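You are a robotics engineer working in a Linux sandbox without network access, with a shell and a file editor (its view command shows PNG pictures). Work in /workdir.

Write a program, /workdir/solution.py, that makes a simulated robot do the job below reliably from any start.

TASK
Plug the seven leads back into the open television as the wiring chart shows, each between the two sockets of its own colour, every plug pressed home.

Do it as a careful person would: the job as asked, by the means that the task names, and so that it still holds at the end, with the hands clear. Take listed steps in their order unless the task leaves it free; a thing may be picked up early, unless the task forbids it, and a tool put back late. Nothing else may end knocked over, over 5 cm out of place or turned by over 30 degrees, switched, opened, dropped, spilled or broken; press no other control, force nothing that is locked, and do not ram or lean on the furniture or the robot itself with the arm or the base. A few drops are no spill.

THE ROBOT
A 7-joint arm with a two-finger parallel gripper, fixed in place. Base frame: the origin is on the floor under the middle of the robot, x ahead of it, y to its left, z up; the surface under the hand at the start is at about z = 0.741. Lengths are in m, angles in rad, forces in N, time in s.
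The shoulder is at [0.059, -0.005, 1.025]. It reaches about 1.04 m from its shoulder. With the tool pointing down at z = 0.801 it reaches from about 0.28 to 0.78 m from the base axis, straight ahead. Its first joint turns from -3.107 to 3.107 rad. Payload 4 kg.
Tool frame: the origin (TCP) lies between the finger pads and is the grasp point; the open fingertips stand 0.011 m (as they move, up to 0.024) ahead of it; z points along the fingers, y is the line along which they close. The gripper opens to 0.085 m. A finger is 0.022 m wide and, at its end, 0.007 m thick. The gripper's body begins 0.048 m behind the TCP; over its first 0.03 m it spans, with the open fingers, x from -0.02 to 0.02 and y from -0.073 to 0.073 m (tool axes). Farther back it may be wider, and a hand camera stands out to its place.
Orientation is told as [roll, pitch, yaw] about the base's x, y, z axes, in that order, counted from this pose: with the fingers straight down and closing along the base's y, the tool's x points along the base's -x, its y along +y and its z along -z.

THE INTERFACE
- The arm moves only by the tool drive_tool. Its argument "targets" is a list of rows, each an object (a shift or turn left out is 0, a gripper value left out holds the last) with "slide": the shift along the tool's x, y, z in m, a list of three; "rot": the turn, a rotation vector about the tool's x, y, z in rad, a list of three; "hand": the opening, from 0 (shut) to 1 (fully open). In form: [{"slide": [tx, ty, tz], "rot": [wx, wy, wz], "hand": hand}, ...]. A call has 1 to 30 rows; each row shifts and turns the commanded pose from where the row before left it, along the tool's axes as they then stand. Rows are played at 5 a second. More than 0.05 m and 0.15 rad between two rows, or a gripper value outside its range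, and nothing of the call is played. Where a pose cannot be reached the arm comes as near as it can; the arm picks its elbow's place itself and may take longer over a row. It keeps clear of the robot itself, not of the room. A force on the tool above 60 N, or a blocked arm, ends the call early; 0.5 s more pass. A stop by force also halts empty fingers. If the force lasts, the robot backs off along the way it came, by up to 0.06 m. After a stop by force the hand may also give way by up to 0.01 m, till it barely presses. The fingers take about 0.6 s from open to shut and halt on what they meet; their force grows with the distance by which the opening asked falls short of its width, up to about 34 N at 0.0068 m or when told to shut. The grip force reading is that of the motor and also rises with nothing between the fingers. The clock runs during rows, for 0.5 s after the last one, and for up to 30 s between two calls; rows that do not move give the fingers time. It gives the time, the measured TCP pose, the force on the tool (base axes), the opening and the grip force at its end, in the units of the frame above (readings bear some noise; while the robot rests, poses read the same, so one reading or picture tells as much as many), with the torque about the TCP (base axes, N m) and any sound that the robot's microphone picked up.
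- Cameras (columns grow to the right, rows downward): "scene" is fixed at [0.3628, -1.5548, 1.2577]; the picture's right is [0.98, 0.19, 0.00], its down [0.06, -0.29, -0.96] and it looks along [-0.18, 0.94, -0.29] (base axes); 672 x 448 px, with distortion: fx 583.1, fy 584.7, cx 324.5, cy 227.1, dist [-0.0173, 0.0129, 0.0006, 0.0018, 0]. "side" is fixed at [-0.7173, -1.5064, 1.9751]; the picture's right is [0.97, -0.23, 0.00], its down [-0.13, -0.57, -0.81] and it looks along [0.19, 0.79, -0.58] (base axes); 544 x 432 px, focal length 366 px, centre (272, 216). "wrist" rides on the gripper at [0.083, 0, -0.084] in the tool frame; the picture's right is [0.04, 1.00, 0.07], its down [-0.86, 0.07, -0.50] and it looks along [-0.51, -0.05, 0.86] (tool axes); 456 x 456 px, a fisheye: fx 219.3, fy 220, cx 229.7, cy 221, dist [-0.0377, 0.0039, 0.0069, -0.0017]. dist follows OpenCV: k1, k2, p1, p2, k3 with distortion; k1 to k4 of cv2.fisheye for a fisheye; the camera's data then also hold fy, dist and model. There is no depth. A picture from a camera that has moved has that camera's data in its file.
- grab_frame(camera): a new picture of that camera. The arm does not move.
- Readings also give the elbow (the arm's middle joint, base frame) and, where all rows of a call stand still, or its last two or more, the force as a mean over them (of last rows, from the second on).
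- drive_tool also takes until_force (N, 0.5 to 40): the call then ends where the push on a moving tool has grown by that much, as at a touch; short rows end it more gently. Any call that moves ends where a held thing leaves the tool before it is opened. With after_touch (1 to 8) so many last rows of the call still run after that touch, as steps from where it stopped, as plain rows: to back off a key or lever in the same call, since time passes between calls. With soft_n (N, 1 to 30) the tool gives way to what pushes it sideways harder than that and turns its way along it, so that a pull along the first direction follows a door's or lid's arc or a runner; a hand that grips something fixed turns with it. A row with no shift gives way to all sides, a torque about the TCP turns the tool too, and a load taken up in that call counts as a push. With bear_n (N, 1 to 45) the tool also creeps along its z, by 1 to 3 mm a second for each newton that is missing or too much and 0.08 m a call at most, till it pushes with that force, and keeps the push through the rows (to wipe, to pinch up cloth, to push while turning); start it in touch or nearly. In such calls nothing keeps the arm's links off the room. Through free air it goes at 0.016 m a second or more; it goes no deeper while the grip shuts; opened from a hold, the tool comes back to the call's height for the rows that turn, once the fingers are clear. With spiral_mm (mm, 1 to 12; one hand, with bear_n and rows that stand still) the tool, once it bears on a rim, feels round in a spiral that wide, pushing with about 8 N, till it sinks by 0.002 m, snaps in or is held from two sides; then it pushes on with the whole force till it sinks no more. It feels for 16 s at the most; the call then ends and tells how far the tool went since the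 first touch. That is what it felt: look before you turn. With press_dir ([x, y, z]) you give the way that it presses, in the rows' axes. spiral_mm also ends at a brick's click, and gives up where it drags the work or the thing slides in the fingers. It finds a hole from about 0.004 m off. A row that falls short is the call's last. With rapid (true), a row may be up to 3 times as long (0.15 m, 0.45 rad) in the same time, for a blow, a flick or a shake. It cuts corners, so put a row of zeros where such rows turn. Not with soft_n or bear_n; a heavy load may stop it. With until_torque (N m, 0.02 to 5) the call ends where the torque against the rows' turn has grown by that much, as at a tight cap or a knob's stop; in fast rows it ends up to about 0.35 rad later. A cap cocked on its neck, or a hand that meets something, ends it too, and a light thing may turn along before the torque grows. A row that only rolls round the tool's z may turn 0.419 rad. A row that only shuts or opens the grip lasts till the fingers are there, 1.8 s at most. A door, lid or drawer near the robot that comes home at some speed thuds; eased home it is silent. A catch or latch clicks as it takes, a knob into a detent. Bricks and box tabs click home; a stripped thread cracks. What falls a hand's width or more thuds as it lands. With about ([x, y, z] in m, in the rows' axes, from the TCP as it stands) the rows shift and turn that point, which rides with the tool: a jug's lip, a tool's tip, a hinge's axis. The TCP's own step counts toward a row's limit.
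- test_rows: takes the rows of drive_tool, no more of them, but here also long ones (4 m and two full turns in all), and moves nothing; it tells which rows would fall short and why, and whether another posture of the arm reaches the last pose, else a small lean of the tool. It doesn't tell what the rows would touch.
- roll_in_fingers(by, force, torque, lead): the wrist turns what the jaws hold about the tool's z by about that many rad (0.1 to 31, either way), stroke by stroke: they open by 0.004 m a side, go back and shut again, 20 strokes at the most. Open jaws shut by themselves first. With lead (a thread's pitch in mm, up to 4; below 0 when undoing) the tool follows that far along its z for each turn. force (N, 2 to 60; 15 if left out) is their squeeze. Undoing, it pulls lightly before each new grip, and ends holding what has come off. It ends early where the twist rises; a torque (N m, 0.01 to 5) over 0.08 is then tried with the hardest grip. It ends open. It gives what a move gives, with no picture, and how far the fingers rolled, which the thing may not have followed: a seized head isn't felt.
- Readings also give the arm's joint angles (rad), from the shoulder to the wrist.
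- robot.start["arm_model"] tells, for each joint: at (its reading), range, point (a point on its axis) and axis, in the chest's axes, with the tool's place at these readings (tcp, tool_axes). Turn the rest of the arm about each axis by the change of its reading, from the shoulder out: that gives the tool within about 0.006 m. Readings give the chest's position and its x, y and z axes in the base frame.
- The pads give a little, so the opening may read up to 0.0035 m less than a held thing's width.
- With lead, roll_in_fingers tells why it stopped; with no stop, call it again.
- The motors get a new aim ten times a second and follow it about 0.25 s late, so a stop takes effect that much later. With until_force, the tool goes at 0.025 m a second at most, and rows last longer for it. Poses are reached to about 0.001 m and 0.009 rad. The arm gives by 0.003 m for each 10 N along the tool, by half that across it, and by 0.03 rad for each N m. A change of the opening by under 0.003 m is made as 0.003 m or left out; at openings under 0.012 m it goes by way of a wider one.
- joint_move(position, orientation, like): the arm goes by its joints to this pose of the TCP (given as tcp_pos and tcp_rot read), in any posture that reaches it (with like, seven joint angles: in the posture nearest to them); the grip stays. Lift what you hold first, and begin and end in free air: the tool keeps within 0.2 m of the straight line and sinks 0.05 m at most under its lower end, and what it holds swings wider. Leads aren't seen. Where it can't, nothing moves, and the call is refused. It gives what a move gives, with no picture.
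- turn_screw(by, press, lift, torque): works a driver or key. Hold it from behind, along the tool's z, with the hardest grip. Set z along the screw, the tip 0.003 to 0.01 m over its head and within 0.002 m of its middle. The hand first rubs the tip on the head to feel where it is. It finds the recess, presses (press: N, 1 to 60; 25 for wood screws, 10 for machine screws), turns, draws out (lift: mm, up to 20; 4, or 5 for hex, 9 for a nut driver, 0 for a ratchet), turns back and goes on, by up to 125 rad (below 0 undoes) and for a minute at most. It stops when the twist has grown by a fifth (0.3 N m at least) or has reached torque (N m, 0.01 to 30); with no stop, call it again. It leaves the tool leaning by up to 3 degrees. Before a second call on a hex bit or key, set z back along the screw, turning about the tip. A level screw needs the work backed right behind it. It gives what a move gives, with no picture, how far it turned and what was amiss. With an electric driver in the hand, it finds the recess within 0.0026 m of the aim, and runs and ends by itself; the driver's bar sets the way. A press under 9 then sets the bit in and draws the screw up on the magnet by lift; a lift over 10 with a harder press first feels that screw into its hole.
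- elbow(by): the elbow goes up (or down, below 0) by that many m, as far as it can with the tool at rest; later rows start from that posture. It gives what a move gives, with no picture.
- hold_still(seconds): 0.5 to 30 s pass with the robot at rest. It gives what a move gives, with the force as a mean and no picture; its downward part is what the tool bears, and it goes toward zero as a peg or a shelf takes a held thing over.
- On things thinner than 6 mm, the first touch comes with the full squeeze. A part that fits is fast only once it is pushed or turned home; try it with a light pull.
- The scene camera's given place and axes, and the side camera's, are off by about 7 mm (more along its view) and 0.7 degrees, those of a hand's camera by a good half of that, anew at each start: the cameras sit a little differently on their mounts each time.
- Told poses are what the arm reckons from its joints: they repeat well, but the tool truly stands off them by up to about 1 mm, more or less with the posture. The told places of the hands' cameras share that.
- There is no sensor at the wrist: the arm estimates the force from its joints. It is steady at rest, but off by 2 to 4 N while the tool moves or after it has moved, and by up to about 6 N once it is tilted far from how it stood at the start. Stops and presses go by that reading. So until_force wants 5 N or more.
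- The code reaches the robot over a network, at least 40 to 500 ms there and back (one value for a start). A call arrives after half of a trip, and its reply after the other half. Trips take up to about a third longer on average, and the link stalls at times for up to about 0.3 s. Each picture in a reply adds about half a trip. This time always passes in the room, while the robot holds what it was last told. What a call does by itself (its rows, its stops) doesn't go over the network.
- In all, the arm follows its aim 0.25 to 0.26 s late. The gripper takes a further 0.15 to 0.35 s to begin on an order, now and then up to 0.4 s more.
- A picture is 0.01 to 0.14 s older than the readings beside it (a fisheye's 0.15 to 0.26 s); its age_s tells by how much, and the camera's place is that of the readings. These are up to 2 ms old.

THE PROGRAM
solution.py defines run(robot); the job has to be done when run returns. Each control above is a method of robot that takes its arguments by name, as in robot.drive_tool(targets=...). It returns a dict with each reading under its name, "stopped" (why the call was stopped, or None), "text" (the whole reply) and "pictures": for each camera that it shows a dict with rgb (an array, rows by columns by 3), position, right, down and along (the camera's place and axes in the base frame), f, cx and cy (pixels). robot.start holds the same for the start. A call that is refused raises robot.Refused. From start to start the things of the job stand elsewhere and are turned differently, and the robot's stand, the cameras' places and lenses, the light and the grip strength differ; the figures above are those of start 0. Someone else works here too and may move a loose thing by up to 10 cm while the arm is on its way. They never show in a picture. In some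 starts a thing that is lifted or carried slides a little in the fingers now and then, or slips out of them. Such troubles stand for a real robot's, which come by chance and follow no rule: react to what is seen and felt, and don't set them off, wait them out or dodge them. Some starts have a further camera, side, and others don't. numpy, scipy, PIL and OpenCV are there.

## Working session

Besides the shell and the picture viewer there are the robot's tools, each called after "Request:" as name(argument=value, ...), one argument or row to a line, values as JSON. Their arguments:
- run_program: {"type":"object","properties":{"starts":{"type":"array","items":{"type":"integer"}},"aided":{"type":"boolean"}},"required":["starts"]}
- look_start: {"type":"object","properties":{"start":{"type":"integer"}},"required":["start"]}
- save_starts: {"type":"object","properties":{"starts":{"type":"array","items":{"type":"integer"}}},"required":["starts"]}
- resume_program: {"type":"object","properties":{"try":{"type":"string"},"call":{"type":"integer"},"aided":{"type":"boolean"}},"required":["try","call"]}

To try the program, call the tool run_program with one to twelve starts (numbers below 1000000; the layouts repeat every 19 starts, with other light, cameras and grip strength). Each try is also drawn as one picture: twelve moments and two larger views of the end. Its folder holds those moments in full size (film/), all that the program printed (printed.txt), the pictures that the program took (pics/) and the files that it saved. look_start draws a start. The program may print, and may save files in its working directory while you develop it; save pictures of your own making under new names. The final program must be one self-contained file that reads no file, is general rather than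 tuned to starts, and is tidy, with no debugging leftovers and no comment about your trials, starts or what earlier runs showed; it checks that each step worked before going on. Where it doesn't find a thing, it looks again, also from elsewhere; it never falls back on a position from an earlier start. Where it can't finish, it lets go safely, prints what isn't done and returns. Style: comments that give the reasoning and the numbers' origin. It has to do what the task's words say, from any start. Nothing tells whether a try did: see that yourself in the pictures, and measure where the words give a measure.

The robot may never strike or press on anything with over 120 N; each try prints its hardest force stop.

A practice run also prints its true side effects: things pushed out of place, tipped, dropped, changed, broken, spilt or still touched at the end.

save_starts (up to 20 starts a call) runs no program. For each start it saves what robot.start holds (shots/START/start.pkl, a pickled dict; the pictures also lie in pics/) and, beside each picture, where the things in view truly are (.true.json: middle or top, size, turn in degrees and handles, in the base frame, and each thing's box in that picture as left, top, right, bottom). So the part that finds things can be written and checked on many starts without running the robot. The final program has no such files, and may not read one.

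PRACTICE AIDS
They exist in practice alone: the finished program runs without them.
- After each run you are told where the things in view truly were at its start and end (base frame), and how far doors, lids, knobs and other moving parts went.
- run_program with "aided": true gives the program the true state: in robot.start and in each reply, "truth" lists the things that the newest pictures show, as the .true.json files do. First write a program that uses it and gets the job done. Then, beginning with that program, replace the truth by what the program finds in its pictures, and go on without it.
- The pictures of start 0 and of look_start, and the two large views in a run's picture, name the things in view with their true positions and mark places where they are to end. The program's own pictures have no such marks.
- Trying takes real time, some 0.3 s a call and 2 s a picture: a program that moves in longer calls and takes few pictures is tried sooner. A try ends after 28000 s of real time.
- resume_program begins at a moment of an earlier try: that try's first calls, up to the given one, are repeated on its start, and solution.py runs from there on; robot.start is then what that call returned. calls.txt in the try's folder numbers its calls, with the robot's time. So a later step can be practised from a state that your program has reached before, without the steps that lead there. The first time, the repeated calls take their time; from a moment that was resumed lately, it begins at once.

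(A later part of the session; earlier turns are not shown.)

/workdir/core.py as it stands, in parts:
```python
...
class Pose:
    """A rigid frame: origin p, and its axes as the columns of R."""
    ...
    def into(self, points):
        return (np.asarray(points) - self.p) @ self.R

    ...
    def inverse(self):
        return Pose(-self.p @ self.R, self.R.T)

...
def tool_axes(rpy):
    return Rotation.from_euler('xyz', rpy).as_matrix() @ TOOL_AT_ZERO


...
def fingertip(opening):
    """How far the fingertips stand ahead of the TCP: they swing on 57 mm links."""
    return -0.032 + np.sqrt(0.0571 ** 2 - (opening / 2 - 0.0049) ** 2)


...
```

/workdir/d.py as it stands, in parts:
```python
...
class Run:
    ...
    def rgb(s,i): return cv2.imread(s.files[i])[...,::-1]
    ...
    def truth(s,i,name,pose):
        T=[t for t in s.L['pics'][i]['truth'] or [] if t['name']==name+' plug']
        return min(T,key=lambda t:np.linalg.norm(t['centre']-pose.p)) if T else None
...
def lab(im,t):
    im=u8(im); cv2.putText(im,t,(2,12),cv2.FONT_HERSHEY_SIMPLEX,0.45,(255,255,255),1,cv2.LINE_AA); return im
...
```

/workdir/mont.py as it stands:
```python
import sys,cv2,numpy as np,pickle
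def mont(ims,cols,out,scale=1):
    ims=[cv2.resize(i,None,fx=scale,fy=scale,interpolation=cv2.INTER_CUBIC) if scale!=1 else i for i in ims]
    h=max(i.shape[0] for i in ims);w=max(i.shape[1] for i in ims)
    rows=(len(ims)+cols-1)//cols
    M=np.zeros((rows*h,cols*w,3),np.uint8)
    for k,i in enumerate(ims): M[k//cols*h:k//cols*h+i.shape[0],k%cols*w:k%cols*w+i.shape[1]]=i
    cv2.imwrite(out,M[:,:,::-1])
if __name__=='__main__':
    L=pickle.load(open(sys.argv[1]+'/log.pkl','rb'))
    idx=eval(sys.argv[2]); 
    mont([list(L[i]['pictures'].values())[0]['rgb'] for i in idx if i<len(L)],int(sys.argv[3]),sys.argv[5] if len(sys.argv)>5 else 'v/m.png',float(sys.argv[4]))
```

View /workdir/v/m.png

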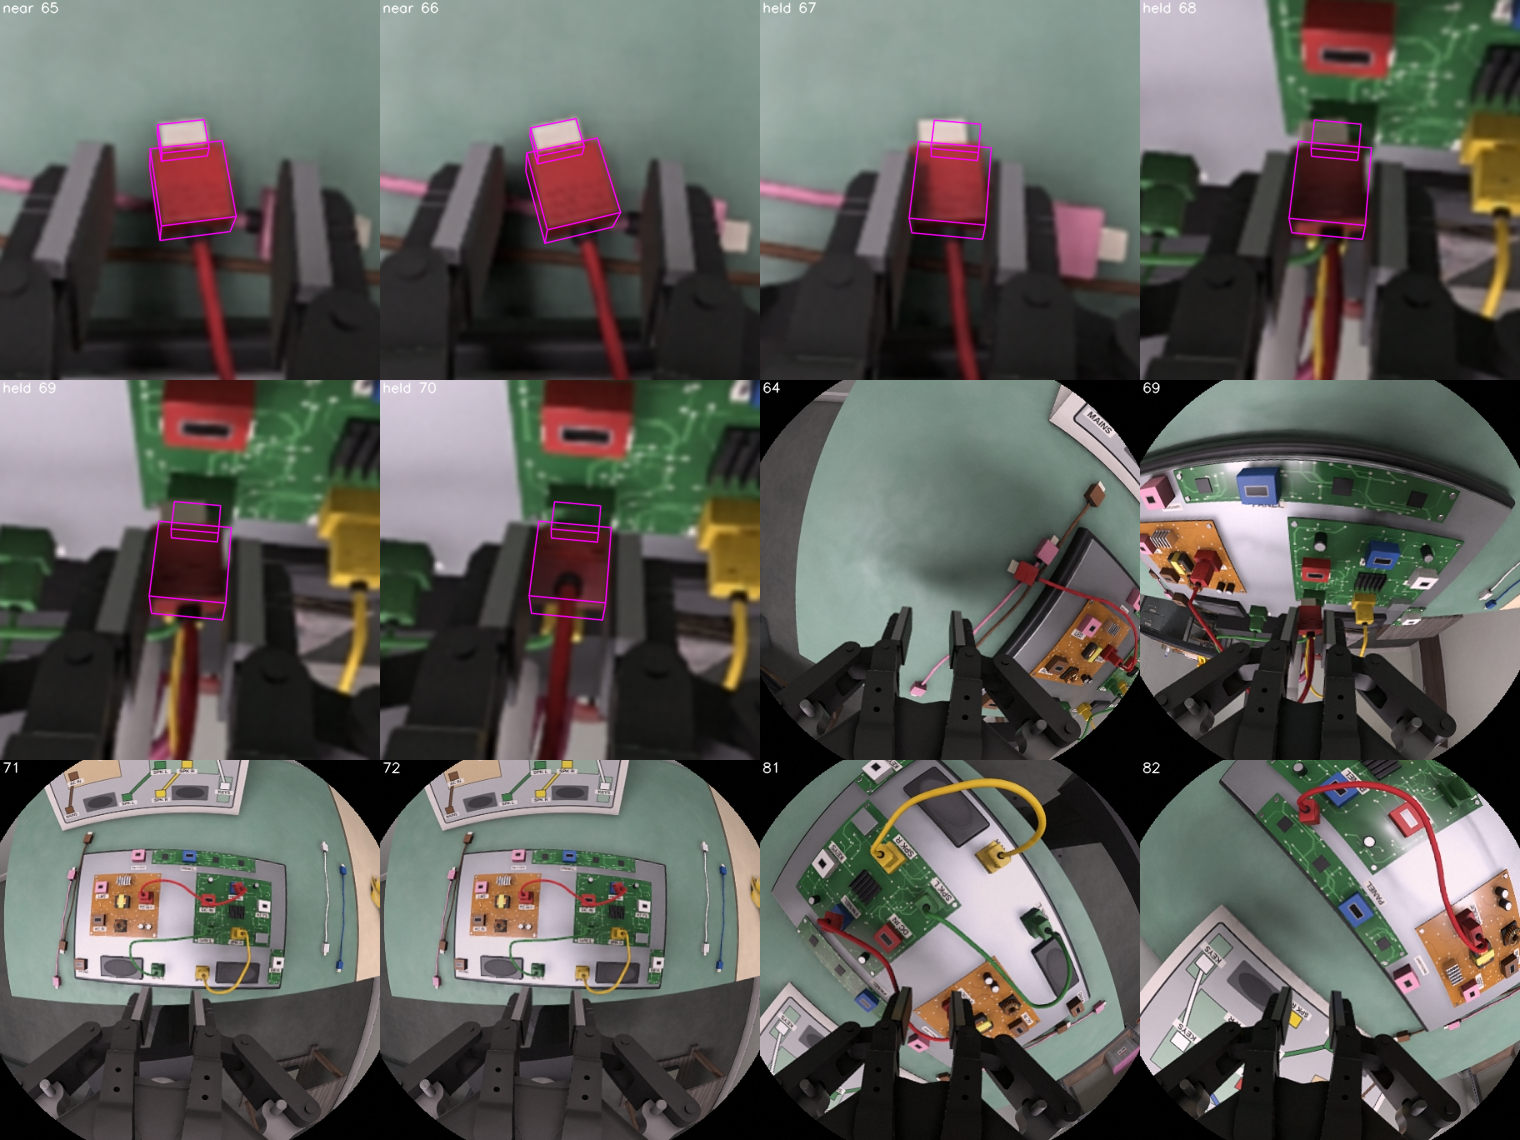

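```bash
cd /workdir && export OMP_NUM_THREADS=1 OPENBLAS_NUM_THREADS=1; cat > t62.py <<'E'
from d import *
rows=[]
for n in sorted(glob.glob('runs/02[078]_start*')+glob.glob('runs/017_start*')):
    try: r=Run(os.path.basename(n))
    except Exception: continue
    cur=None
    for e in r.ev:
        if e['tag']=='state': cur=dict(run=r.name,held=[],snap=False,press=0,push=0); rows.append(cur)
        if cur is None: continue
        st=r.L['pics'][e['pic']]['state']; tool=Pose(st['tcp_pos'],tool_axes(st['tcp_rot']))
        if e['tag']=='near': cur['pre']=tool.inverse()*e['plug']; cur['name']=e['name']
        if e['tag']=='held':
            P=tool*e['seen']; t=r.truth(e['pic'],e['name'],P)
            ok=t and np.linalg.norm(t['centre']-P.p)<0.02
            cur['held'].append((e['pic'],st['grip_width']*1e3,t.get('tilt',0) if ok else None,e['seen'],e['guess']))
        if e['tag']=='press': cur['press']+=1
        if e['tag']=='pushed': cur['push']+=1; cur['snap']|=e['snapped']
rows=[x for x in rows if x['press']]
pickle.dump(rows,open('v/ins.pkl','wb'))
print(len(rows),collections.Counter((x['press'],x['snap']) for x in rows))
by=collections.defaultdict(list)
for x in rows: by[round(x['held'][0][1],1)].append(x['press']+(not x['snap']))
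for k in sorted(by): print(k,len(by[k]),collections.Counter(by[k]))
by=collections.defaultdict(list)
for x in rows: by[int(abs(np.degrees(np.arcsin(x['pre'].R[1,0])))//4*4)].append(x['press']+(not x['snap']))
for k in sorted(by): print('swivel',k,len(by[k]),collections.Counter(by[k]))
for x in rows:
    if x['press']>1 or not x['snap'] or (x['held'][1][2] or 0)>6:
        h=x['held'][0][3]; w=x['held'][0][1]/1e3; tip=h.into((0,0,fingertip(w)))*1e3
        print(x['run'],x['name'],x['held'][0][0],'sw',round(np.degrees(np.arcsin(x['pre'].R[1,0]))),'slant',round(np.degrees(np.arctan2(h.R[0,0],h.R[2,0]))),'tip',tip.round(1),[(round(a[1],1),a[2]) for a in x['held']],x['press'],x['push'],x['snap'])
E
python3 t62.py
```

```text
505 Counter({(1, True): 484, (2, True): 8, (1, False): 6, (3, False): 5, (2, False): 1, (3, True): 1})
11.9 5 Counter({1: 5})
12.0 15 Counter({1: 14, 2: 1})
12.1 5 Counter({1: 5})
12.2 8 Counter({1: 8})
12.4 3 Counter({1: 2, 4: 1})
12.5 1 Counter({1: 1})
12.8 1 Counter({1: 1})
17.6 1 Counter({1: 1})
17.8 10 Counter({1: 10})
17.9 135 Counter({1: 132, 2: 2, 3: 1})
18.0 177 Counter({1: 174, 2: 3})
18.1 68 Counter({1: 68})
18.2 10 Counter({1: 10})
18.3 19 Counter({1: 17, 4: 1, 2: 1})
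18.4 23 Counter({1: 21, 2: 1, 3: 1})
18.5 16 Counter({1: 13, 2: 2, 4: 1})
18.7 2 Counter({1: 2})
18.8 2 Counter({2: 1, 4: 1})
18.9 3 Counter({2: 3})
19.2 1 Counter({4: 1})
swivel 0 450 Counter({1: 438, 2: 7, 4: 3, 3: 2})
swivel 4 13 Counter({1: 13})
swivel 8 5 Counter({1: 5})
swivel 12 35 Counter({1: 27, 2: 7, 4: 1})
swivel 16 1 Counter({1: 1})
swivel 20 1 Counter({4: 1})
017_start12 blue 92 sw -14 slant 33 tip [-0.3 -0.   6.9] [(18.4, 90), (18.4, 4), (18.0, 7)] 2 2 True
017_start12 pink 109 sw 0 slant 27 tip [ 2.2 -0.   5.1] [(18.0, 90), (18.0, 20)] 1 1 True
017_start13 yellow 90 sw -1 slant 42 tip [-0.4  0.7  0. ] [(11.9, 74), (11.9, 8)] 1 1 True
017_start14 green 18 sw 0 slant 28 tip [ 1.9 -0.   4.5] [(18.0, 90), (18.0, 9)] 1 4 True
017_start17 green 18 sw 0 slant 28 tip [ 3.1 -0.   4.1] [(17.9, 90), (17.9, 8)] 1 3 True
017_start18 red 50 sw 0 slant 30 tip [ 1.5 -0.   3.7] [(18.1, 90), (18.1, 8)] 1 3 True
017_start18 pink 104 sw 0 slant 32 tip [1.5 0.  4.3] [(18.1, 90), (18.1, 7)] 1 2 True
017_start18 white 162 sw -1 slant 39 tip [ 1.5  5.3 -0. ] [(12.4, 90), (12.4, 4), (12.4, 3), (12.4, 3)] 3 36 False
017_start21 green 26 sw -2 slant 35 tip [ 1.9  0.  -6.9] [(18.4, 54), (18.4, 2), (18.0, 8)] 2 4 False
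017_start21 blue 106 sw 0 slant -62 tip [-2.1  3.2  0. ] [(12.8, 82), (12.4, 7)] 1 10 True
017_start23 green 42 sw 2 slant -51 tip [-0.1 -0.  -2.2] [(18.1, 46), (18.1, 8)] 1 1 True
017_start23 red 85 sw 0 slant 30 tip [ 1.5 -0.   3.7] [(18.1, 90), (18.1, 8)] 1 3 True
017_start23 pink 125 sw -16 slant 27 tip [1.9 0.  7.6] [(18.8, 85), (18.8, 7)] 1 2 False
017_start25 yellow 55 sw 14 slant -36 tip [ 8.5  0.  -0.4] [(18.3, None), (18.0, None), (18.0, None), (18.0, None)] 3 13 False
017_start26 yellow 62 sw 0 slant 42 tip [ 1.  -0.   5.7] [(17.9, None), (17.9, 2), (17.9, 5)] 2 2 True
017_start26 red 79 sw 1 slant -53 tip [-2.8 -0.   3.7] [(17.9, 69), (17.9, 8)] 1 3 True
017_start26 blue 87 sw 0 slant 26 tip [2.3 0.  4.7] [(17.9, 90), (17.9, 9)] 1 2 True
017_start26 blue 104 sw -13 slant 25 tip [-1.4  0.   1.8] [(18.3, 86), (18.3, 6)] 1 1 False
020_start28 blue 108 sw 13 slant 23 tip [1.7 0.  7.8] [(18.7, 76), (18.7, 8)] 1 5 True
020_start29 red 69 sw -15 slant 49 tip [-1.6  0.   4.3] [(18.9, 60), (18.9, 9)] 1 1 False
020_start30 red 77 sw 14 slant -48 tip [-3.  -0.   4.3] [(18.9, 59), (18.9, 10)] 1 1 False
020_start32 red 101 sw 0 slant 31 tip [1.3 0.  4.8] [(18.0, 90), (18.0, 1), (18.0, 4)] 2 17 True
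020_start36 red 69 sw 0 slant 42 tip [1.3 0.  7.3] [(17.9, 64), (17.9, 3), (17.9, 6)] 2 2 True
027_start111 red 68 sw 0 slant 40 tip [0.6 0.  7.8] [(17.9, 59), (17.9, 2), (17.9, 0), (17.9, 3)] 3 4 True
027_start112 red 67 sw -21 slant 32 tip [-0.9  0.   5.8] [(18.8, 66), (18.8, 10), (18.8, 9), (18.0, 42)] 3 3 False
027_start112 red 359 sw -2 slant 43 tip [ 1.  -0.   0.5] [(19.2, 31), (19.2, 122), (18.0, 122), (18.0, 121)] 3 17 False
027_start114 red 73 sw -13 slant 52 tip [-0.2  0.   4.9] [(18.5, 55), (18.5, 17)] 1 6 False
027_start114 red 92 sw 7 slant -22 tip [1.9 0.  4. ] [(18.5, 42), (18.5, 12)] 1 1 True
027_start115 blue 77 sw 0 slant -49 tip [-0.8 -0.   0.5] [(18.0, 90), (18.0, 3), (18.0, 3)] 2 13 True
027_start118 green 66 sw 0 slant 36 tip [-0.4 -0.   5.4] [(18.0, 90), (18.0, 10)] 1 4 True
027_start118 yellow 83 sw -1 slant 25 tip [1.9 0.  5.3] [(18.0, 90), (18.0, 2), (18.0, 3)] 2 19 True
027_start39 red 68 sw -15 slant 30 tip [-1.   0.   6.8] [(18.9, 43), (18.9, 9), (18.2, 9)] 2 16 True
028_start118 brown 43 sw 0 slant 16 tip [ 4.  -0.   0.9] [(18.5, 62), (18.0, 2)] 1 0 False
028_start118 brown 73 sw -1 slant 37 tip [1.2 0.  3.2] [(18.5, 70), (18.0, 2), (18.0, 7), (18.0, 12)] 3 25 False
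028_start118 brown 84 sw -1 slant -47 tip [-0.9 -0.1 -0. ] [(12.0, 72), (12.0, 2), (12.0, 2)] 2 7 True
```

```bash
cd /workdir && sed -n '/^class CloseUp/,/^def fit_held/p' src/p3_plugs.py
```

```text
class CloseUp:
    """The surroundings of a point, cut from a view as a pinhole picture of 0.5 mm a pixel."""

    HALF, PIXEL = 100, 0.5 * MM

    def __init__(self, view, point, paint):
        self.eye, along = view.camera.p, unit(point - view.camera.p)
        right = unit(np.cross(view.camera.R[:, 1], along))
        self.axes = np.array([right, np.cross(along, right), along]).T
        distance = np.linalg.norm(point - self.eye)
        self.focal = distance / self.PIXEL
        self.grain = distance / view.focal[0]
        grid = plane_grid(*[self.HALF * self.PIXEL] * 2, self.PIXEL).transpose(1, 0, 2)
        pixels = view.project(Pose(point, self.axes).out(grid))
        rgb = look_up(view.rgb, pixels)
        index = paint.index(rgb)
        free = look_up(view.free, pixels)
        painted = paint.any_face[index]
        if free.max() > 0.5:
            painted *= unlike(rgb, np.median(rgb[free > 0.5], 0))
        self.sharp = np.float32(np.dstack([rgb, painted]))
        self.soft = cv2.GaussianBlur(self.sharp, (0, 0), 2)
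        self.sharp = cv2.GaussianBlur(self.sharp, (0, 0), 0.8)
        black = np.clip(1.6 - rgb.max(-1) / 80, 0, 1)
        self.marks = cv2.GaussianBlur(
            np.float32(np.dstack([painted, paint.metal[index], black, free])), (0, 0), 1.2)

    def project(self, p, R, points):
        """Pixels of plug points, for many poses (p, R) at once."""
        q = np.float32(points) @ np.float32(R.transpose(0, 2, 1) @ self.axes)
        q += np.float32((p - self.eye) @ self.axes)[:, None]
        return q[..., :2] * (self.focal / q[..., 2:]).astype(np.float32) + self.HALF


CORNERS = np.array(list(itertools.product((-1, 1), repeat=3)))
EDGES = np.array([(i, j) for i in range(8) for j in range(i)
                  if (CORNERS[i] != CORNERS[j]).sum() == 1])
# The two faces that meet in each edge, as the axis of each face and its side of the box.
FACE_AXES = np.array([np.flatnonzero(CORNERS[i] == CORNERS[j]) for i, j in EDGES])
FACE_SIDES = np.take_along_axis(CORNERS[EDGES[:, 0]], FACE_AXES, 1)
TIP_MIDDLE = np.array([BODY_HALF[0] + TIP_LENGTH / 2, 0, 0])
PLUG_HULL = np.vstack([CORNERS * BODY_HALF, TIP_MIDDLE + CORNERS[4:] * (4, 5, 2.5) * MM])


def box_edges(close, p, R, middle, half, image, reach, count):
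    """Looks to both sides of a box's edges, at 'count' places on each.

    Returns the picture inside and outside, and how much each edge counts as a part of the
    outline and as a fold between two faces in sight (its length in mm, or nothing).
    """
    corners = close.project(p, R, middle + CORNERS * half)
    a, b = corners[:, EDGES[:, 0]], corners[:, EDGES[:, 1]]
    length = np.linalg.norm(b - a, axis=-1) + 1e-6
    normal = (b - a)[..., ::-1] * np.float32([1, -1]) / length[..., None]
    normal *= np.sign((normal * (a - corners.mean(1)[:, None])).sum(-1))[..., None]
    shares = np.float32((np.arange(count) + 0.7) / (count + 0.4))[:, None]
    on = a[:, :, None] + (b - a)[:, :, None] * shares
    across = np.float32(reach / close.PIXEL) * normal[:, :, None]
    inside, outside = (look_up(image, side.reshape(len(p), -1, 2)).reshape(*on.shape[:3], -1)
                       for side in (on - across, on + across))
    eye = np.einsum('hi,hij->hj', close.eye - p, R) - middle
    facing = (eye[:, FACE_AXES] * FACE_SIDES - half[FACE_AXES])
    widths = facing / np.linalg.norm(eye, axis=1)[:, None, None] * 2 * half[FACE_AXES[:, ::-1]]
    length *= look_up(close.marks, (a + b) / 2)[..., 3] * (close.PIXEL / MM)
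    outline = length * ((widths > 0).sum(-1) == 1)
    fold = length * np.clip(widths.min(-1) / reach - 1, 0, 1)
    return inside, outside, outline, fold


def behind_body(close, p, R, points):
    """Which of these plug points the plug's own body hides."""
    rays = np.einsum('hi,hij->hj', close.eye - p, R)[:, None] - points + 1e-9
    first, second = (-BODY_HALF - points) / rays, (BODY_HALF - points) / rays
    enter, leave = np.minimum(first, second).max(-1), np.maximum(first, second).min(-1)
    return (enter < leave) & (leave > 0)


def contrast(difference):
    """0 to 1, half way at a step of 35 grey levels."""
    size = np.sqrt(np.einsum('...c,...c', difference[..., :3], difference[..., :3]))
    return size / (size + 35)


def plug_score(closeups, paint, p, R, rough):
    """How well plugs at many poses (p, R) explain the close-ups: about 1 at best.

    It rewards paint inside the outline and not outside, contrast along the outline and the
    folds, metal at the tip, black at the boot and paint again on the cord.
    """
    tip_points = TIP_MIDDLE + CORNERS * paint.tip_half * 0.55
    tip_edges = TIP_MIDDLE + CORNERS[EDGES].mean(1) * paint.tip_half + (0.1 * MM, 0, 0)
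    tail = MM * np.array([(-x, 0, 0) for x in (12, 17, 21, 25)])
    points = np.vstack([CORNERS * BODY_HALF * 0.55, tip_points, tail])
    total, weights = 0, 0.05
    for close in closeups:
        image, reach = (close.soft, 2.2 * MM) if rough else (close.sharp, 1.2 * close.grain)
        inside, outside, outline, fold = box_edges(
            close, p, R, 0, BODY_HALF, image, reach, 3 if rough else 5)
        step = inside - outside
        score = (outline * (contrast(step) * (0.4 + 0.6 * inside[..., 3]) + 0.4 * step[..., 3]
                            - 0.25).mean(-1)).sum(-1)
        painted = np.minimum(inside[..., 3], outside[..., 3]).mean(-1)
        score += (fold * (contrast(step.mean(2)) * (0.4 + 0.6 * painted) - 0.15)).sum(-1)
        inside, outside, outline, _ = box_edges(
            close, p, R, TIP_MIDDLE, paint.tip_half, image, reach, 2)
        outline *= ~behind_body(close, p, R, tip_edges)
        score += (outline * (contrast(inside - outside).mean(-1) - 0.35)).sum(-1)
        marks = look_up(close.marks, close.project(p, R, points))
        shown = marks[..., 3].copy()
        shown[:, 8:] *= ~behind_body(close, p, R, points[8:])
        for part, mark, worth in ((slice(0, 8), 0, 30), (slice(8, 16), 1, 20),
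                                  (slice(16, 17), 2, 6), (slice(17, 20), 0, 12)):
            score += worth * (shown[:, part] * (marks[:, part, mark] - 0.4)).mean(1)
        total += score
        weights += close.marks[70:130, 70:130, 3].mean()
    return total / weights / 110


def climb(score, starts, spreads, rounds):
    """Improves poses by random steps that shrink as they close in.

    'spreads' holds the first steps' sizes along and about a plug's own axes.
    Returns (score, pose) for each start, the best first.
    """
    random, tries, kept = np.random.default_rng(0), 72, 12
    n = len(starts)
    p, R = np.array([s.p for s in starts]), np.array([s.R for s in starts])
    cover = np.tile(np.eye(6), (n, 1, 1))
    rank = np.log(kept + 0.5) - np.log(np.arange(1, kept + 1))
    rank /= rank.sum()

    def moved(steps):
        x = steps * spreads
        spin = turn(x[..., 3:].reshape(-1, 3)).reshape(n, -1, 3, 3)
        return ((p[:, None] + x[..., :3] @ R.transpose(0, 2, 1)).reshape(-1, 3),
                (R[:, None] @ spin).reshape(-1, 3, 3))

    for _ in range(rounds):
        steps = random.normal(size=(n, tries, 6)) @ np.linalg.cholesky(cover).transpose(0, 2, 1)
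        order = np.argsort(-score(*moved(steps)).reshape(n, tries))[:, :kept]
        best = np.take_along_axis(steps, order[..., None], 1)
        cover = 0.4 * cover + 0.6 * np.einsum('k,nki,nkj->nij', rank, best, best)
        p, R = moved((rank @ best)[:, None])
    return sorted(zip(score(p, R), map(Pose, p, R)), key=lambda found: -found[0])


def plug_turn(R1, R2):
    """The angle between two plugs; half a turn about its axis leaves a plug the same."""
    cosines = (R1 * R2).sum(0)
    return np.arccos(np.clip((cosines[0] + abs(cosines[1] + cosines[2]) - 1) / 2, -1, 1))


def close_ups(views, place, paint):
    """The five nearest views that show a place."""
    closeups = [CloseUp(view, place, paint) for view in views]
    closeups = [c for c in closeups if c.marks[82:118, 82:118, 3].mean() > 0.5]
    return sorted(closeups, key=lambda c: c.grain)[:5]


def oddness(tv, place, anchors=(), length=CORD_LENGTH):
    """A function that tells how unlikely it is that a plug near a place has the poses (p, R).

    It cannot sink into what it lies on, it seldom hangs over it or points up, and its cord,
    which leaves each plug straight for 15 mm, has to reach the socket that anchors it.
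    """
    cell, centre = 2 * MM, tv.into(place)
    ground = np.float32(ground_height(centre + plane_grid(0.06, 0.06, cell), tv))
    ground = cv2.erode(ground, np.ones((3, 3)))

    def odd(p, R):
        points = tv.into(PLUG_HULL @ R.transpose(0, 2, 1) + p[:, None])
        under = look_up(ground, np.clip((points - centre)[..., 1::-1] / cell + 30, 0, 60))
        air = (points[..., 2] - under).min(1) / MM
        cost = 0.02 * np.maximum(-air - 1.5, 0) + 0.004 * np.clip(air - 1.5, 0, 10)
        for anchor in anchors:
            span = np.linalg.norm(p - 0.029 * R[..., 0] - (anchor + 0.039 * UP), axis=-1)
            cost += 20 * np.maximum(span + 0.03 - length, 0)
        return cost + 0.3 * np.maximum(R[:, 2, 0] - 0.1, 0)

    return odd


def outline_fit(closeups, paint, odd, place, guess=None):
    """(score, pose) of the plug at about this place, however it lies, or near a guess."""
    def score(p, R, rough=False):
        return plug_score(closeups, paint, p, R, rough) - odd(p, R)

    if guess is None:
        angles = list(itertools.product(range(0, 360, 20), (0, 25, 50, 70), (0, 45, 90, 135)))
        R = Rotation.from_euler('ZYX', angles, degrees=True).as_matrix()
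        shifts = MM * np.array([(0, 0, 0), (0, 0, -5), (4, 0, -2), (-4, 0, -2), (0, 4, -2),
                                (0, -4, -2)])
        scores = np.array([score(np.tile(place + s, (len(R), 1)), R, True) for s in shifts])
        starts = []
        for k in np.argsort(-scores.max(0))[:60]:
            if all(plug_turn(R[k], start.R) > 0.6 for start in starts):
                starts.append(Pose(place + shifts[scores[:, k].argmax()], R[k]))
    else:
        starts = [guess] * 2
    rough = climb(lambda p, R: score(p, R, True), starts[:6], [2.5 * MM] * 3 + [0.18] * 3, 8)
    return climb(score, [pose for _, pose in rough[:3]], [0.8 * MM] * 3 + [0.08] * 3, 14)[0]


# The corners of a box's faces, in order round each, by axis and side.
QUADS = np.array([[np.flatnonzero(CORNERS[:, axis] == side) for side in (-1, 1)]
                  for axis in range(3)])[..., [0, 1, 3, 2]]


class Sketch:
    """Compares a close-up, pixel by pixel, with a drawn plug near the given poses.

    Each face is drawn in one shade, which is fitted, since the light is not known. The ground
    behind the plug is filled in from around it.
    """

    def __init__(self, close, paint, poses):
        self.close = close
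        self.parts = [(TIP_MIDDLE, paint.tip_half), (np.zeros(3), BODY_HALF),
                      MM * np.array([(-12, 0, 0), (2, 3, 3)]),            # boot
                      MM * np.array([(-17, 0, 0), (3, 1.7, 1.7)])]        # the cord's straight end
        self.step = max(close.grain, 0.7 * MM) / close.PIXEL
        outlines = close.project(np.array([q.p for q in poses]), np.array([q.R for q in poses]),
                                 MM * np.vstack([CORNERS * (11, 9, 6), CORNERS * (19, 6, 3)]))
        self.origin = outlines.min((0, 1)) - 7 * self.step
        outlines = np.round((outlines - self.origin) / self.step).astype(np.int32)
        self.grid = np.float32(np.indices(outlines.max((0, 1)) + 8).T)
        pixels = np.ascontiguousarray(self.origin + self.grid * self.step)
        self.rgb = cv2.GaussianBlur(look_up(close.sharp, pixels), (0, 0), 0.5)[..., :3]
        painted, _, black, free = np.moveaxis(look_up(close.marks, pixels), -1, 0)
        free, covered = np.float32(free > 0.9), np.zeros(free.shape, np.float32)
        for outline in outlines.reshape(-1, 8, 2):
            cv2.fillConvexPoly(covered, cv2.convexHull(outline), 1)
        # The television's black parts count as ground even right by the plug, or else they
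        # would pass for its shaded faces.
        black = cv2.erode(np.float32((black > 0.9) & (painted < 0.2)), np.ones((3, 3)))
        around = np.maximum(1 - cv2.dilate(covered, np.ones((5, 5))), 30 * black)
        around = free * around * (1.02 - painted) + 1e-6
        sums = np.dstack([self.rgb * around[..., None], around])
        sums = cv2.GaussianBlur(sums, (0, 0), 1.5) + 0.01 * cv2.GaussianBlur(sums, (0, 0), 6)
        self.ground = sums[..., :3] / sums[..., 3:]
        free = cv2.erode(free, np.ones((2, 2)), anchor=(0, 0))
        self.used = (free * cv2.dilate(covered, np.ones((9, 9))))[:-1, :-1] > 0
        self.unexplained = (self._features(self.rgb - self.ground) ** 2).sum()
        # A face may be much lighter or darker than expected, but its hue is off by little.
        metal, body = np.full(3, 170.0), 0.7 * paint.rgb
        self.shades = np.float32([metal] * 3 + [body] * 3 + [0.2 * metal, body])
        self.stiffness = 12 * block_diag(*[
            np.linalg.cholesky(np.linalg.inv(0.4 * np.outer(s, s) + 200 * (np.eye(3) + 1))).T
            for s in self.shades])

    def _features(self, image):
        """Steps between neighbours, which soft shadows hardly change, and a little of the level."""
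        at = image[:-1, :-1][self.used]
        return np.vstack([at / 4, image[1:, :-1][self.used] - at, image[:-1, 1:][self.used] - at])

    def _faces(self, pose, middle, half, blur):
        """How much of each pixel the three near faces of a box cover."""
        corners = self.close.project(pose.p[None], pose.R[None], middle + CORNERS * half)[0]
        eye = pose.into(self.close.eye) - middle
        quads = ((corners - self.origin) / self.step)[QUADS[np.arange(3), (eye > 0).astype(int)]]
        normals = unit((np.roll(quads, -1, 1) - quads)[..., ::-1] * (1, -1))
        normals *= np.sign((normals * (quads.mean(1)[:, None] - quads)).sum(-1))[..., None]
        inside = self.grid @ np.float32(normals.reshape(12, 2).T)
        inside -= np.float32((normals * quads).sum(-1).ravel())
        s = np.tanh(inside * np.float32(0.8 / blur))
        return (np.maximum(s[..., 0::4] + s[..., 2::4], 0) * np.float32((np.abs(eye) > half) / 4)
                * np.maximum(s[..., 1::4] + s[..., 3::4], 0))

    def misfit(self, pose, blur):
        layers = [self._faces(pose, middle, half, blur) for middle, half in self.parts]
        layers[2:] = [layer.sum(-1, keepdims=True) for layer in layers[2:]]
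        left = np.float32(1)
        for layer in layers if pose.into(self.close.eye)[0] > 0 else layers[::-1]:     # near to far
            total = layer.sum(-1, keepdims=True)
            layer *= np.minimum(left / (total + 1e-6), 1)
            left = np.maximum(left - total, 0)
        A = self._features(np.dstack(layers))
        b = self._features(self.rgb - left * self.ground) - A @ self.shades
        change = np.linalg.solve(np.kron(A.T @ A, np.eye(3)) + self.stiffness.T @ self.stiffness,
                                 (A.T @ b).ravel())
        return np.append(b - A @ np.float32(change.reshape(-1, 3)), self.stiffness @ change)


def descend(misfit, steps):
    """Gauss-Newton from zero, with slopes taken over the given steps. Returns (cost, x)."""
    x = np.zeros(len(steps))
    errors = misfit(x)
    for _ in range(12):
        J = np.array([misfit(x + step) - errors for step in np.diag(steps)])
        move = -np.linalg.solve(J @ J.T * (1 + 0.01 * np.eye(len(x))), J @ errors)
        move *= steps / max(1, np.abs(move).max() / 12)
        better, at = min(((misfit(x + k * move), x + k * move) for k in (1, 2.2)),
                         key=lambda tried: tried[0] @ tried[0])
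        if better @ better > 0.999 * (errors @ errors):
            break
        errors, x = better, at
    return errors @ errors, x


def sketch_fit(closeups, paint, guesses, axes, spreads, shifts=np.eye(3)):
    """(misfit, pose) of the plug that is drawn most like the close-ups, near one of the guesses.

    The misfit is the share of the pictures' contrast that stays unexplained. 'spreads' tells how
    far off a guess may well be, along and about the given axes.
    """
    sketches = [Sketch(close, paint, guesses) for close in closeups]
    scale = np.sqrt(sum(sketch.unexplained for sketch in sketches) + 1)

    def moved(guess, x):
        return Pose(guess.p + shifts @ x[:3], turn(axes @ x[3:6]) @ guess.R)

    def misfit(guess, x):
        pose, blur = moved(guess, x), np.exp(x[6])
        return np.concatenate([sketch.misfit(pose, blur) / scale for sketch in sketches]
                              + [0.06 * x / (*spreads, 0.5)])

    found = []
    for guess in guesses:
        cost, x = descend(functools.partial(misfit, guess),
                          np.array([0.1 * MM] * 3 + [0.01] * 3 + [0.03]))
        found.append((cost, moved(guess, x)))
    return min(found, key=lambda f: f[0])


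def fit_plug(views, paint, odd, place):
    """(merit, pose) of the plug at about this place: its outline's score less its misfit."""
    closeups = close_ups(views, place, paint)
    if len(closeups) < 2:
        return -1.0, Pose(place, np.eye(3))
    score, pose = outline_fit(closeups, paint, odd, place)
    if score < 0.3:
        return -1.0, pose
    # The outline tells least well how a plug is rolled and pitched and which end is which.
    angles = [(0, 0, roll) for roll in (0, 45, 90, 135)] + [(0, 35, 0), (0, 35, 90), (180, 0, 0)]
    level = turn(azimuth(pose.R[:, 0]) * UP)
    guesses = [pose] + [Pose(pose.p, R) for R in
                        level @ Rotation.from_euler('ZYX', angles, degrees=True).as_matrix()
                        if odd(pose.p[None], R[None]) < 0.2]
    loosely = [0.01] * 3 + [1.0] * 3
    _, pose = sketch_fit(closeups, paint, guesses, np.eye(3), loosely)
    misfit, pose = sketch_fit(closeups, paint, [pose], np.eye(3), loosely)
    DBG('   fit', len(closeups), score, misfit, pose.p * 1e3)
    return score - misfit, pose


def refit(view, closeup, paint, guesses, axes, spreads):
    """As sketch_fit, from one view. That tells next to nothing of depth, so of all shifts
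    that look alike only the likeliest is allowed: the one square to the ray, in units of spread.
    """
    ray = unit((guesses[0].p - view.camera.p) @ axes / spreads[:3])
    shifts = axes * spreads[:3] @ (np.eye(3) - np.outer(ray, ray)) / spreads[:3]
    return sketch_fit([closeup], paint, guesses, axes, spreads, shifts)


def track_plug(view, paint, tv, guess):
    """(misfit, pose) of a plug that may have slid or rolled a little on the ground."""
    closeup = CloseUp(view, guess.p, paint)
    _, rough = outline_fit([closeup], paint, oddness(tv, guess.p), guess.p, guess)
    # Seen along its axis, a plug that slides looks like one that is pressed down. As the hand is
    # then over the cord and may well bear on it, the height is left more free.
    from_behind = unit(guess.p - view.camera.p) @ guess.R[:, 0] > 0.7
    spreads = np.array([5 * MM, 5 * MM, (2.5 if from_behind else 1) * MM, 0.08, 0.08, 0.2])
    ray = unit((rough.p - view.camera.p) / spreads[:3])
    slid = rough.p + ray * spreads[:3] * (ray @ ((guess.p - rough.p) / spreads[:3]))
    return refit(view, closeup, paint, [guess, Pose(slid, guess.R), Pose(slid, rough.R)],
                 np.eye(3), spreads)


def closing_axis(held):
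    """Which of a held plug's axes the pads close along."""
    return np.argmax(np.abs(held.R[1]))


def squared_up(held, closing):
    """A plug's pose in the tool frame once the pads have centred it and turned it flat."""
    across = held.R[:, closing] * np.copysign(1, held.R[1, closing])
    return Pose(held.p * (1, 0, 1), shortest_turn(across, (0, 1, 0)) @ held.R)


def fit_held(view, paint, held, doubt):
```

```bash
cd /workdir && export OMP_NUM_THREADS=1 OPENBLAS_NUM_THREADS=1; grep -E '^==|lead:|   plan|snag|carry stop|slots|tv shift \[ *-?([0-9]{2}|[2-9])|seen red|width' runs/027_start112/printed.txt | sed -E 's/ +/ /g; s/ real.*//; s/array//g; s/stopped in row ([0-9]+): (.{25})[^[]*/\1 \2/' | awk '/^== red 1 t 978/{f=1} f' | head -60 | cut -c1-150; python3 - <<'E'
from d import *
r=Run('027_start112')
I=[e['pic'] for e in r.ev if e['tag'] in('held','took','snag') and 85<e['pic']<175]; print([(e['tag'],e['pic']) for e in r.ev if e['tag'] in('held','took','snag','state') and 85<e['pic']<175])
J=sorted(set([85]+I[:6]+[i+1 for i in I[:6]]))[:12]
mont([lab(r.rgb(i),str(i)) for i in J],4,'v/m.png',0.85)
E
```

```text
== red 1 t 978.2 pic 85 call 531
 seen red 3 [([ 45.7, 283.6, -11.3]), ([ 55.1, 250.6, -13.1])] [ 4 36 133] TRUE-est [-1.2 -4.8 3.6] tilt 36
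 plan 3.83 plug [ 55 251] socket [ 30 -48] w 18 slant 18 g 0.37 tail 0 lean [-0.3 0. ] lying None yaw -3.92 orbit -3.08
 width 0.0 wanted 0.018 [ 0.9 -2.9 0. ]
red lead: the fingers closed on nothing
== red 1 t 1037.7 pic 93 call 563
 seen red 3 [([ 55.1, 250.6, -13.1]), ([ 45.4, 238.7, -29. ])] [10 16 20] TRUE-est [-0.8 0.3 0.2] tilt 77
 plan 17.56 plug [ 45 239] GROUND [-35 129] w 4 slant -59 g 2.58 tail 0.074 lean [ 0.2 -0.2] lying None yaw 0.67 orbit 0.6
 width 0.002 wanted 0.004 [1.8 0. 1.2]
== red 1 t 1108.4 pic 98 call 590
 seen red 3 [([-83.9, 180.1, -0.2]), ([-13.4, 131.7, 7.9])] [-68 17 -27] TRUE-est [ 0.6 -0.4 -0.5] tilt 73
 plan 7.53 plug [-13 132] socket [ 30 -48] w 18 slant 39 g 3.57 tail 0 lean [ 0.6 -0. ] lying None yaw 1.01 orbit 2.67
 width 0.0016 wanted 0.018 [ 0. -3.1 1.3]
 plan 23.27 plug [-15 140] GROUND [ 19 -98] w 18 slant 54 g 3.57 tail 0 lean [0.2 0.6] lying None yaw -0.78 orbit 2.57
red lead: the pads did not close flat on its plug
== red 1 t 1247.5 pic 115 call 659
 seen red 3 [([ 18.7, -97.6, 5.5]), ([ 30.8, -22.5, -1. ])] [54 -3 72] TRUE-est [-0.4 0.2 -0.9] tilt 92
 plan 21.75 plug [ 31 -23] GROUND [ 52 -96] w 12 slant 93 g 1.48 tail 0 lean [ 0. -0.] lying None yaw -2.38 orbit 0.092
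 width 0.012 wanted 0.012 [ 1.2 -2. -1.4]
 carry stop 7 the held thing left the t[ 3.8 3.5 -1.6] 0.012 [-1.07 0.98 -1.3 1.71 1. 1.26 0.23]
 plan none
red lead: the lead was held back or lost on the way
== red 1 t 1319.9 pic 123 call 697
 seen red 3 [([26.4, 0.3, -5.8]), ([25.9, -0.1, -6.3])] [59 -2 80] TRUE-est [-0.5 0.4 -0.7] tilt 92
 plan 17.13 plug [26 0] GROUND [ 88 272] w 12 slant -92 g 0.0 tail 0 lean [0. 0.] lying None yaw 0.27 orbit 2.94
 width 0.012 wanted 0.012 [ 1.5 -0.6 2.9]
 carry stop 15 the force on the tool cha[ 0. -0.8 0. ] 0.012 [-0.36 0.86 -0.35 1.18 0.35 1.35 -2.24]
 plan none
red lead: the lead was held back or lost on the way
 tv shift [ 20.43 -25.38 0. ] -0.0805
slots {0: 5, 1: 6, 6: 6, 7: 6, 8: 7, 9: 6, 10: 6, 11: 6, 12: 3, 13: 6}
== red 0 t 1492.7 pic 149 call 792
 seen red 3 [([19.8, 18.8, -9.5]), ([19.8, 18.5, -9.9])] [19 0 0] TRUE-est [-1.3 1.1 -0.1] tilt 90
 seen red 3 [([-19.3, -21.3, -1. ]), ([-19. , -20.9, -0.9])] [130 1 -45] TRUE-est [0.9 0.1 0. ] tilt 90
 plan 15.64 plug [20 19] GROUND [-115 375] w 12 slant 90 g 2.0 tail 0 lean [ 0. -0.] lying [132 398] yaw 2.9 orbit None
 width 0.018 wanted 0.012 [ 1.7 -0.5 0.9]
== red 0 t 1665.4 pic 167 call 865
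 seen red 3 [([131.9, 397.6, -34.5]), ([ 80.8, 421.3, -30.9])] [-59 0 92] TRUE-est [-1.3 0.4 0.1] tilt 90
 plan 9.67 plug [ 81 421] socket [30 62] w 12 slant 48 g 2.64 tail 0 lean [-0. 0.7] lying [-16 245] yaw 2.6 orbit None
 width 0.012 wanted 0.012 [ 2.1 -0.7 -0.1]
== blue 0 t 1774.0 pic 175 call 916
 plan 1.95 plug [ 185 -374] socket [112 -10] w 18 slant 27 g 1.95 tail 0 lean [-0.5 0. ] lying [ 189 -157] yaw 3.1 orbit None
 width 0.018 wanted 0.018 [ 0.2 -2.1 -0.6]
== blue 1 t 1891.2 pic 183 call 969
 plan 7.84 plug [ 170 -186] socket [ 58 -100] w 18 slant 39 g 4.45 tail 0 lean [-0.6 -0. ] lying None yaw -1.19 orbit -0.93
 width 0.0184 wanted 0.018 [ 4.2 -4.1 2. ]
== pink 0 t 1991.8 pic 191 call 1030
 plan 5.19 plug [-197 296] socket [ 50 152] w 18 slant 30 g 1.85 tail 0 lean [ 0.5 -0. ] lying [-12 306] yaw -3.18 orbit None
 width 0.018 wanted 0.018 [ 3.4 -1.7 3.1]
 snag [ 0.05 -0.67 -0.01] [ 0.4 -2.4 0.9] [0.11 0.15 0.08]
== pink 1 t 2126.1 pic 200 call 1095
 plan 3.47 plug [-14 309] socket [112 85] w 18 slant 24 g 0.79 tail 0 lean [-0.4 0. ] lying None yaw -4.44 orbit -2.84
 width 0.018 wanted 0.018 [-0.1 -2. 1. ]
== brown 0 t 2275.3 pic 217 call 1178
 plan 4.68 plug [-113 281] socket [-98 192] w 18 slant 39 g 2.38 tail 0 lean [ 0.6 -0. ] lying [-143 352] yaw -3.01 orbit None
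 width 0.018 wanted 0.018 [ 2.7 -2.2 3.7]
== brown 1 t 2393.8 pic 225 call 1235
 plan 15.45 plug [-259 183] GROUND [-100 309] w 4 slant -49 g 4.04 tail 0.094 lean [ 0. -0.4] lying None yaw -1.74 orbit -1.64
 width 0.0024 wanted 0.004 [ 1.9 -2.5 1.3]
== brown 1 t 2473.1 pic 232 call 1273
[('state', 88), ('took', 92), ('state', 96), ('took', 97), ('state', 110), ('took', 114), ('state', 118), ('took', 122), ('state', 136), ('took', 139), ('state', 164), ('took', 166), ('state', 170), ('took', 172), ('held', 173), ('held', 174)]
```

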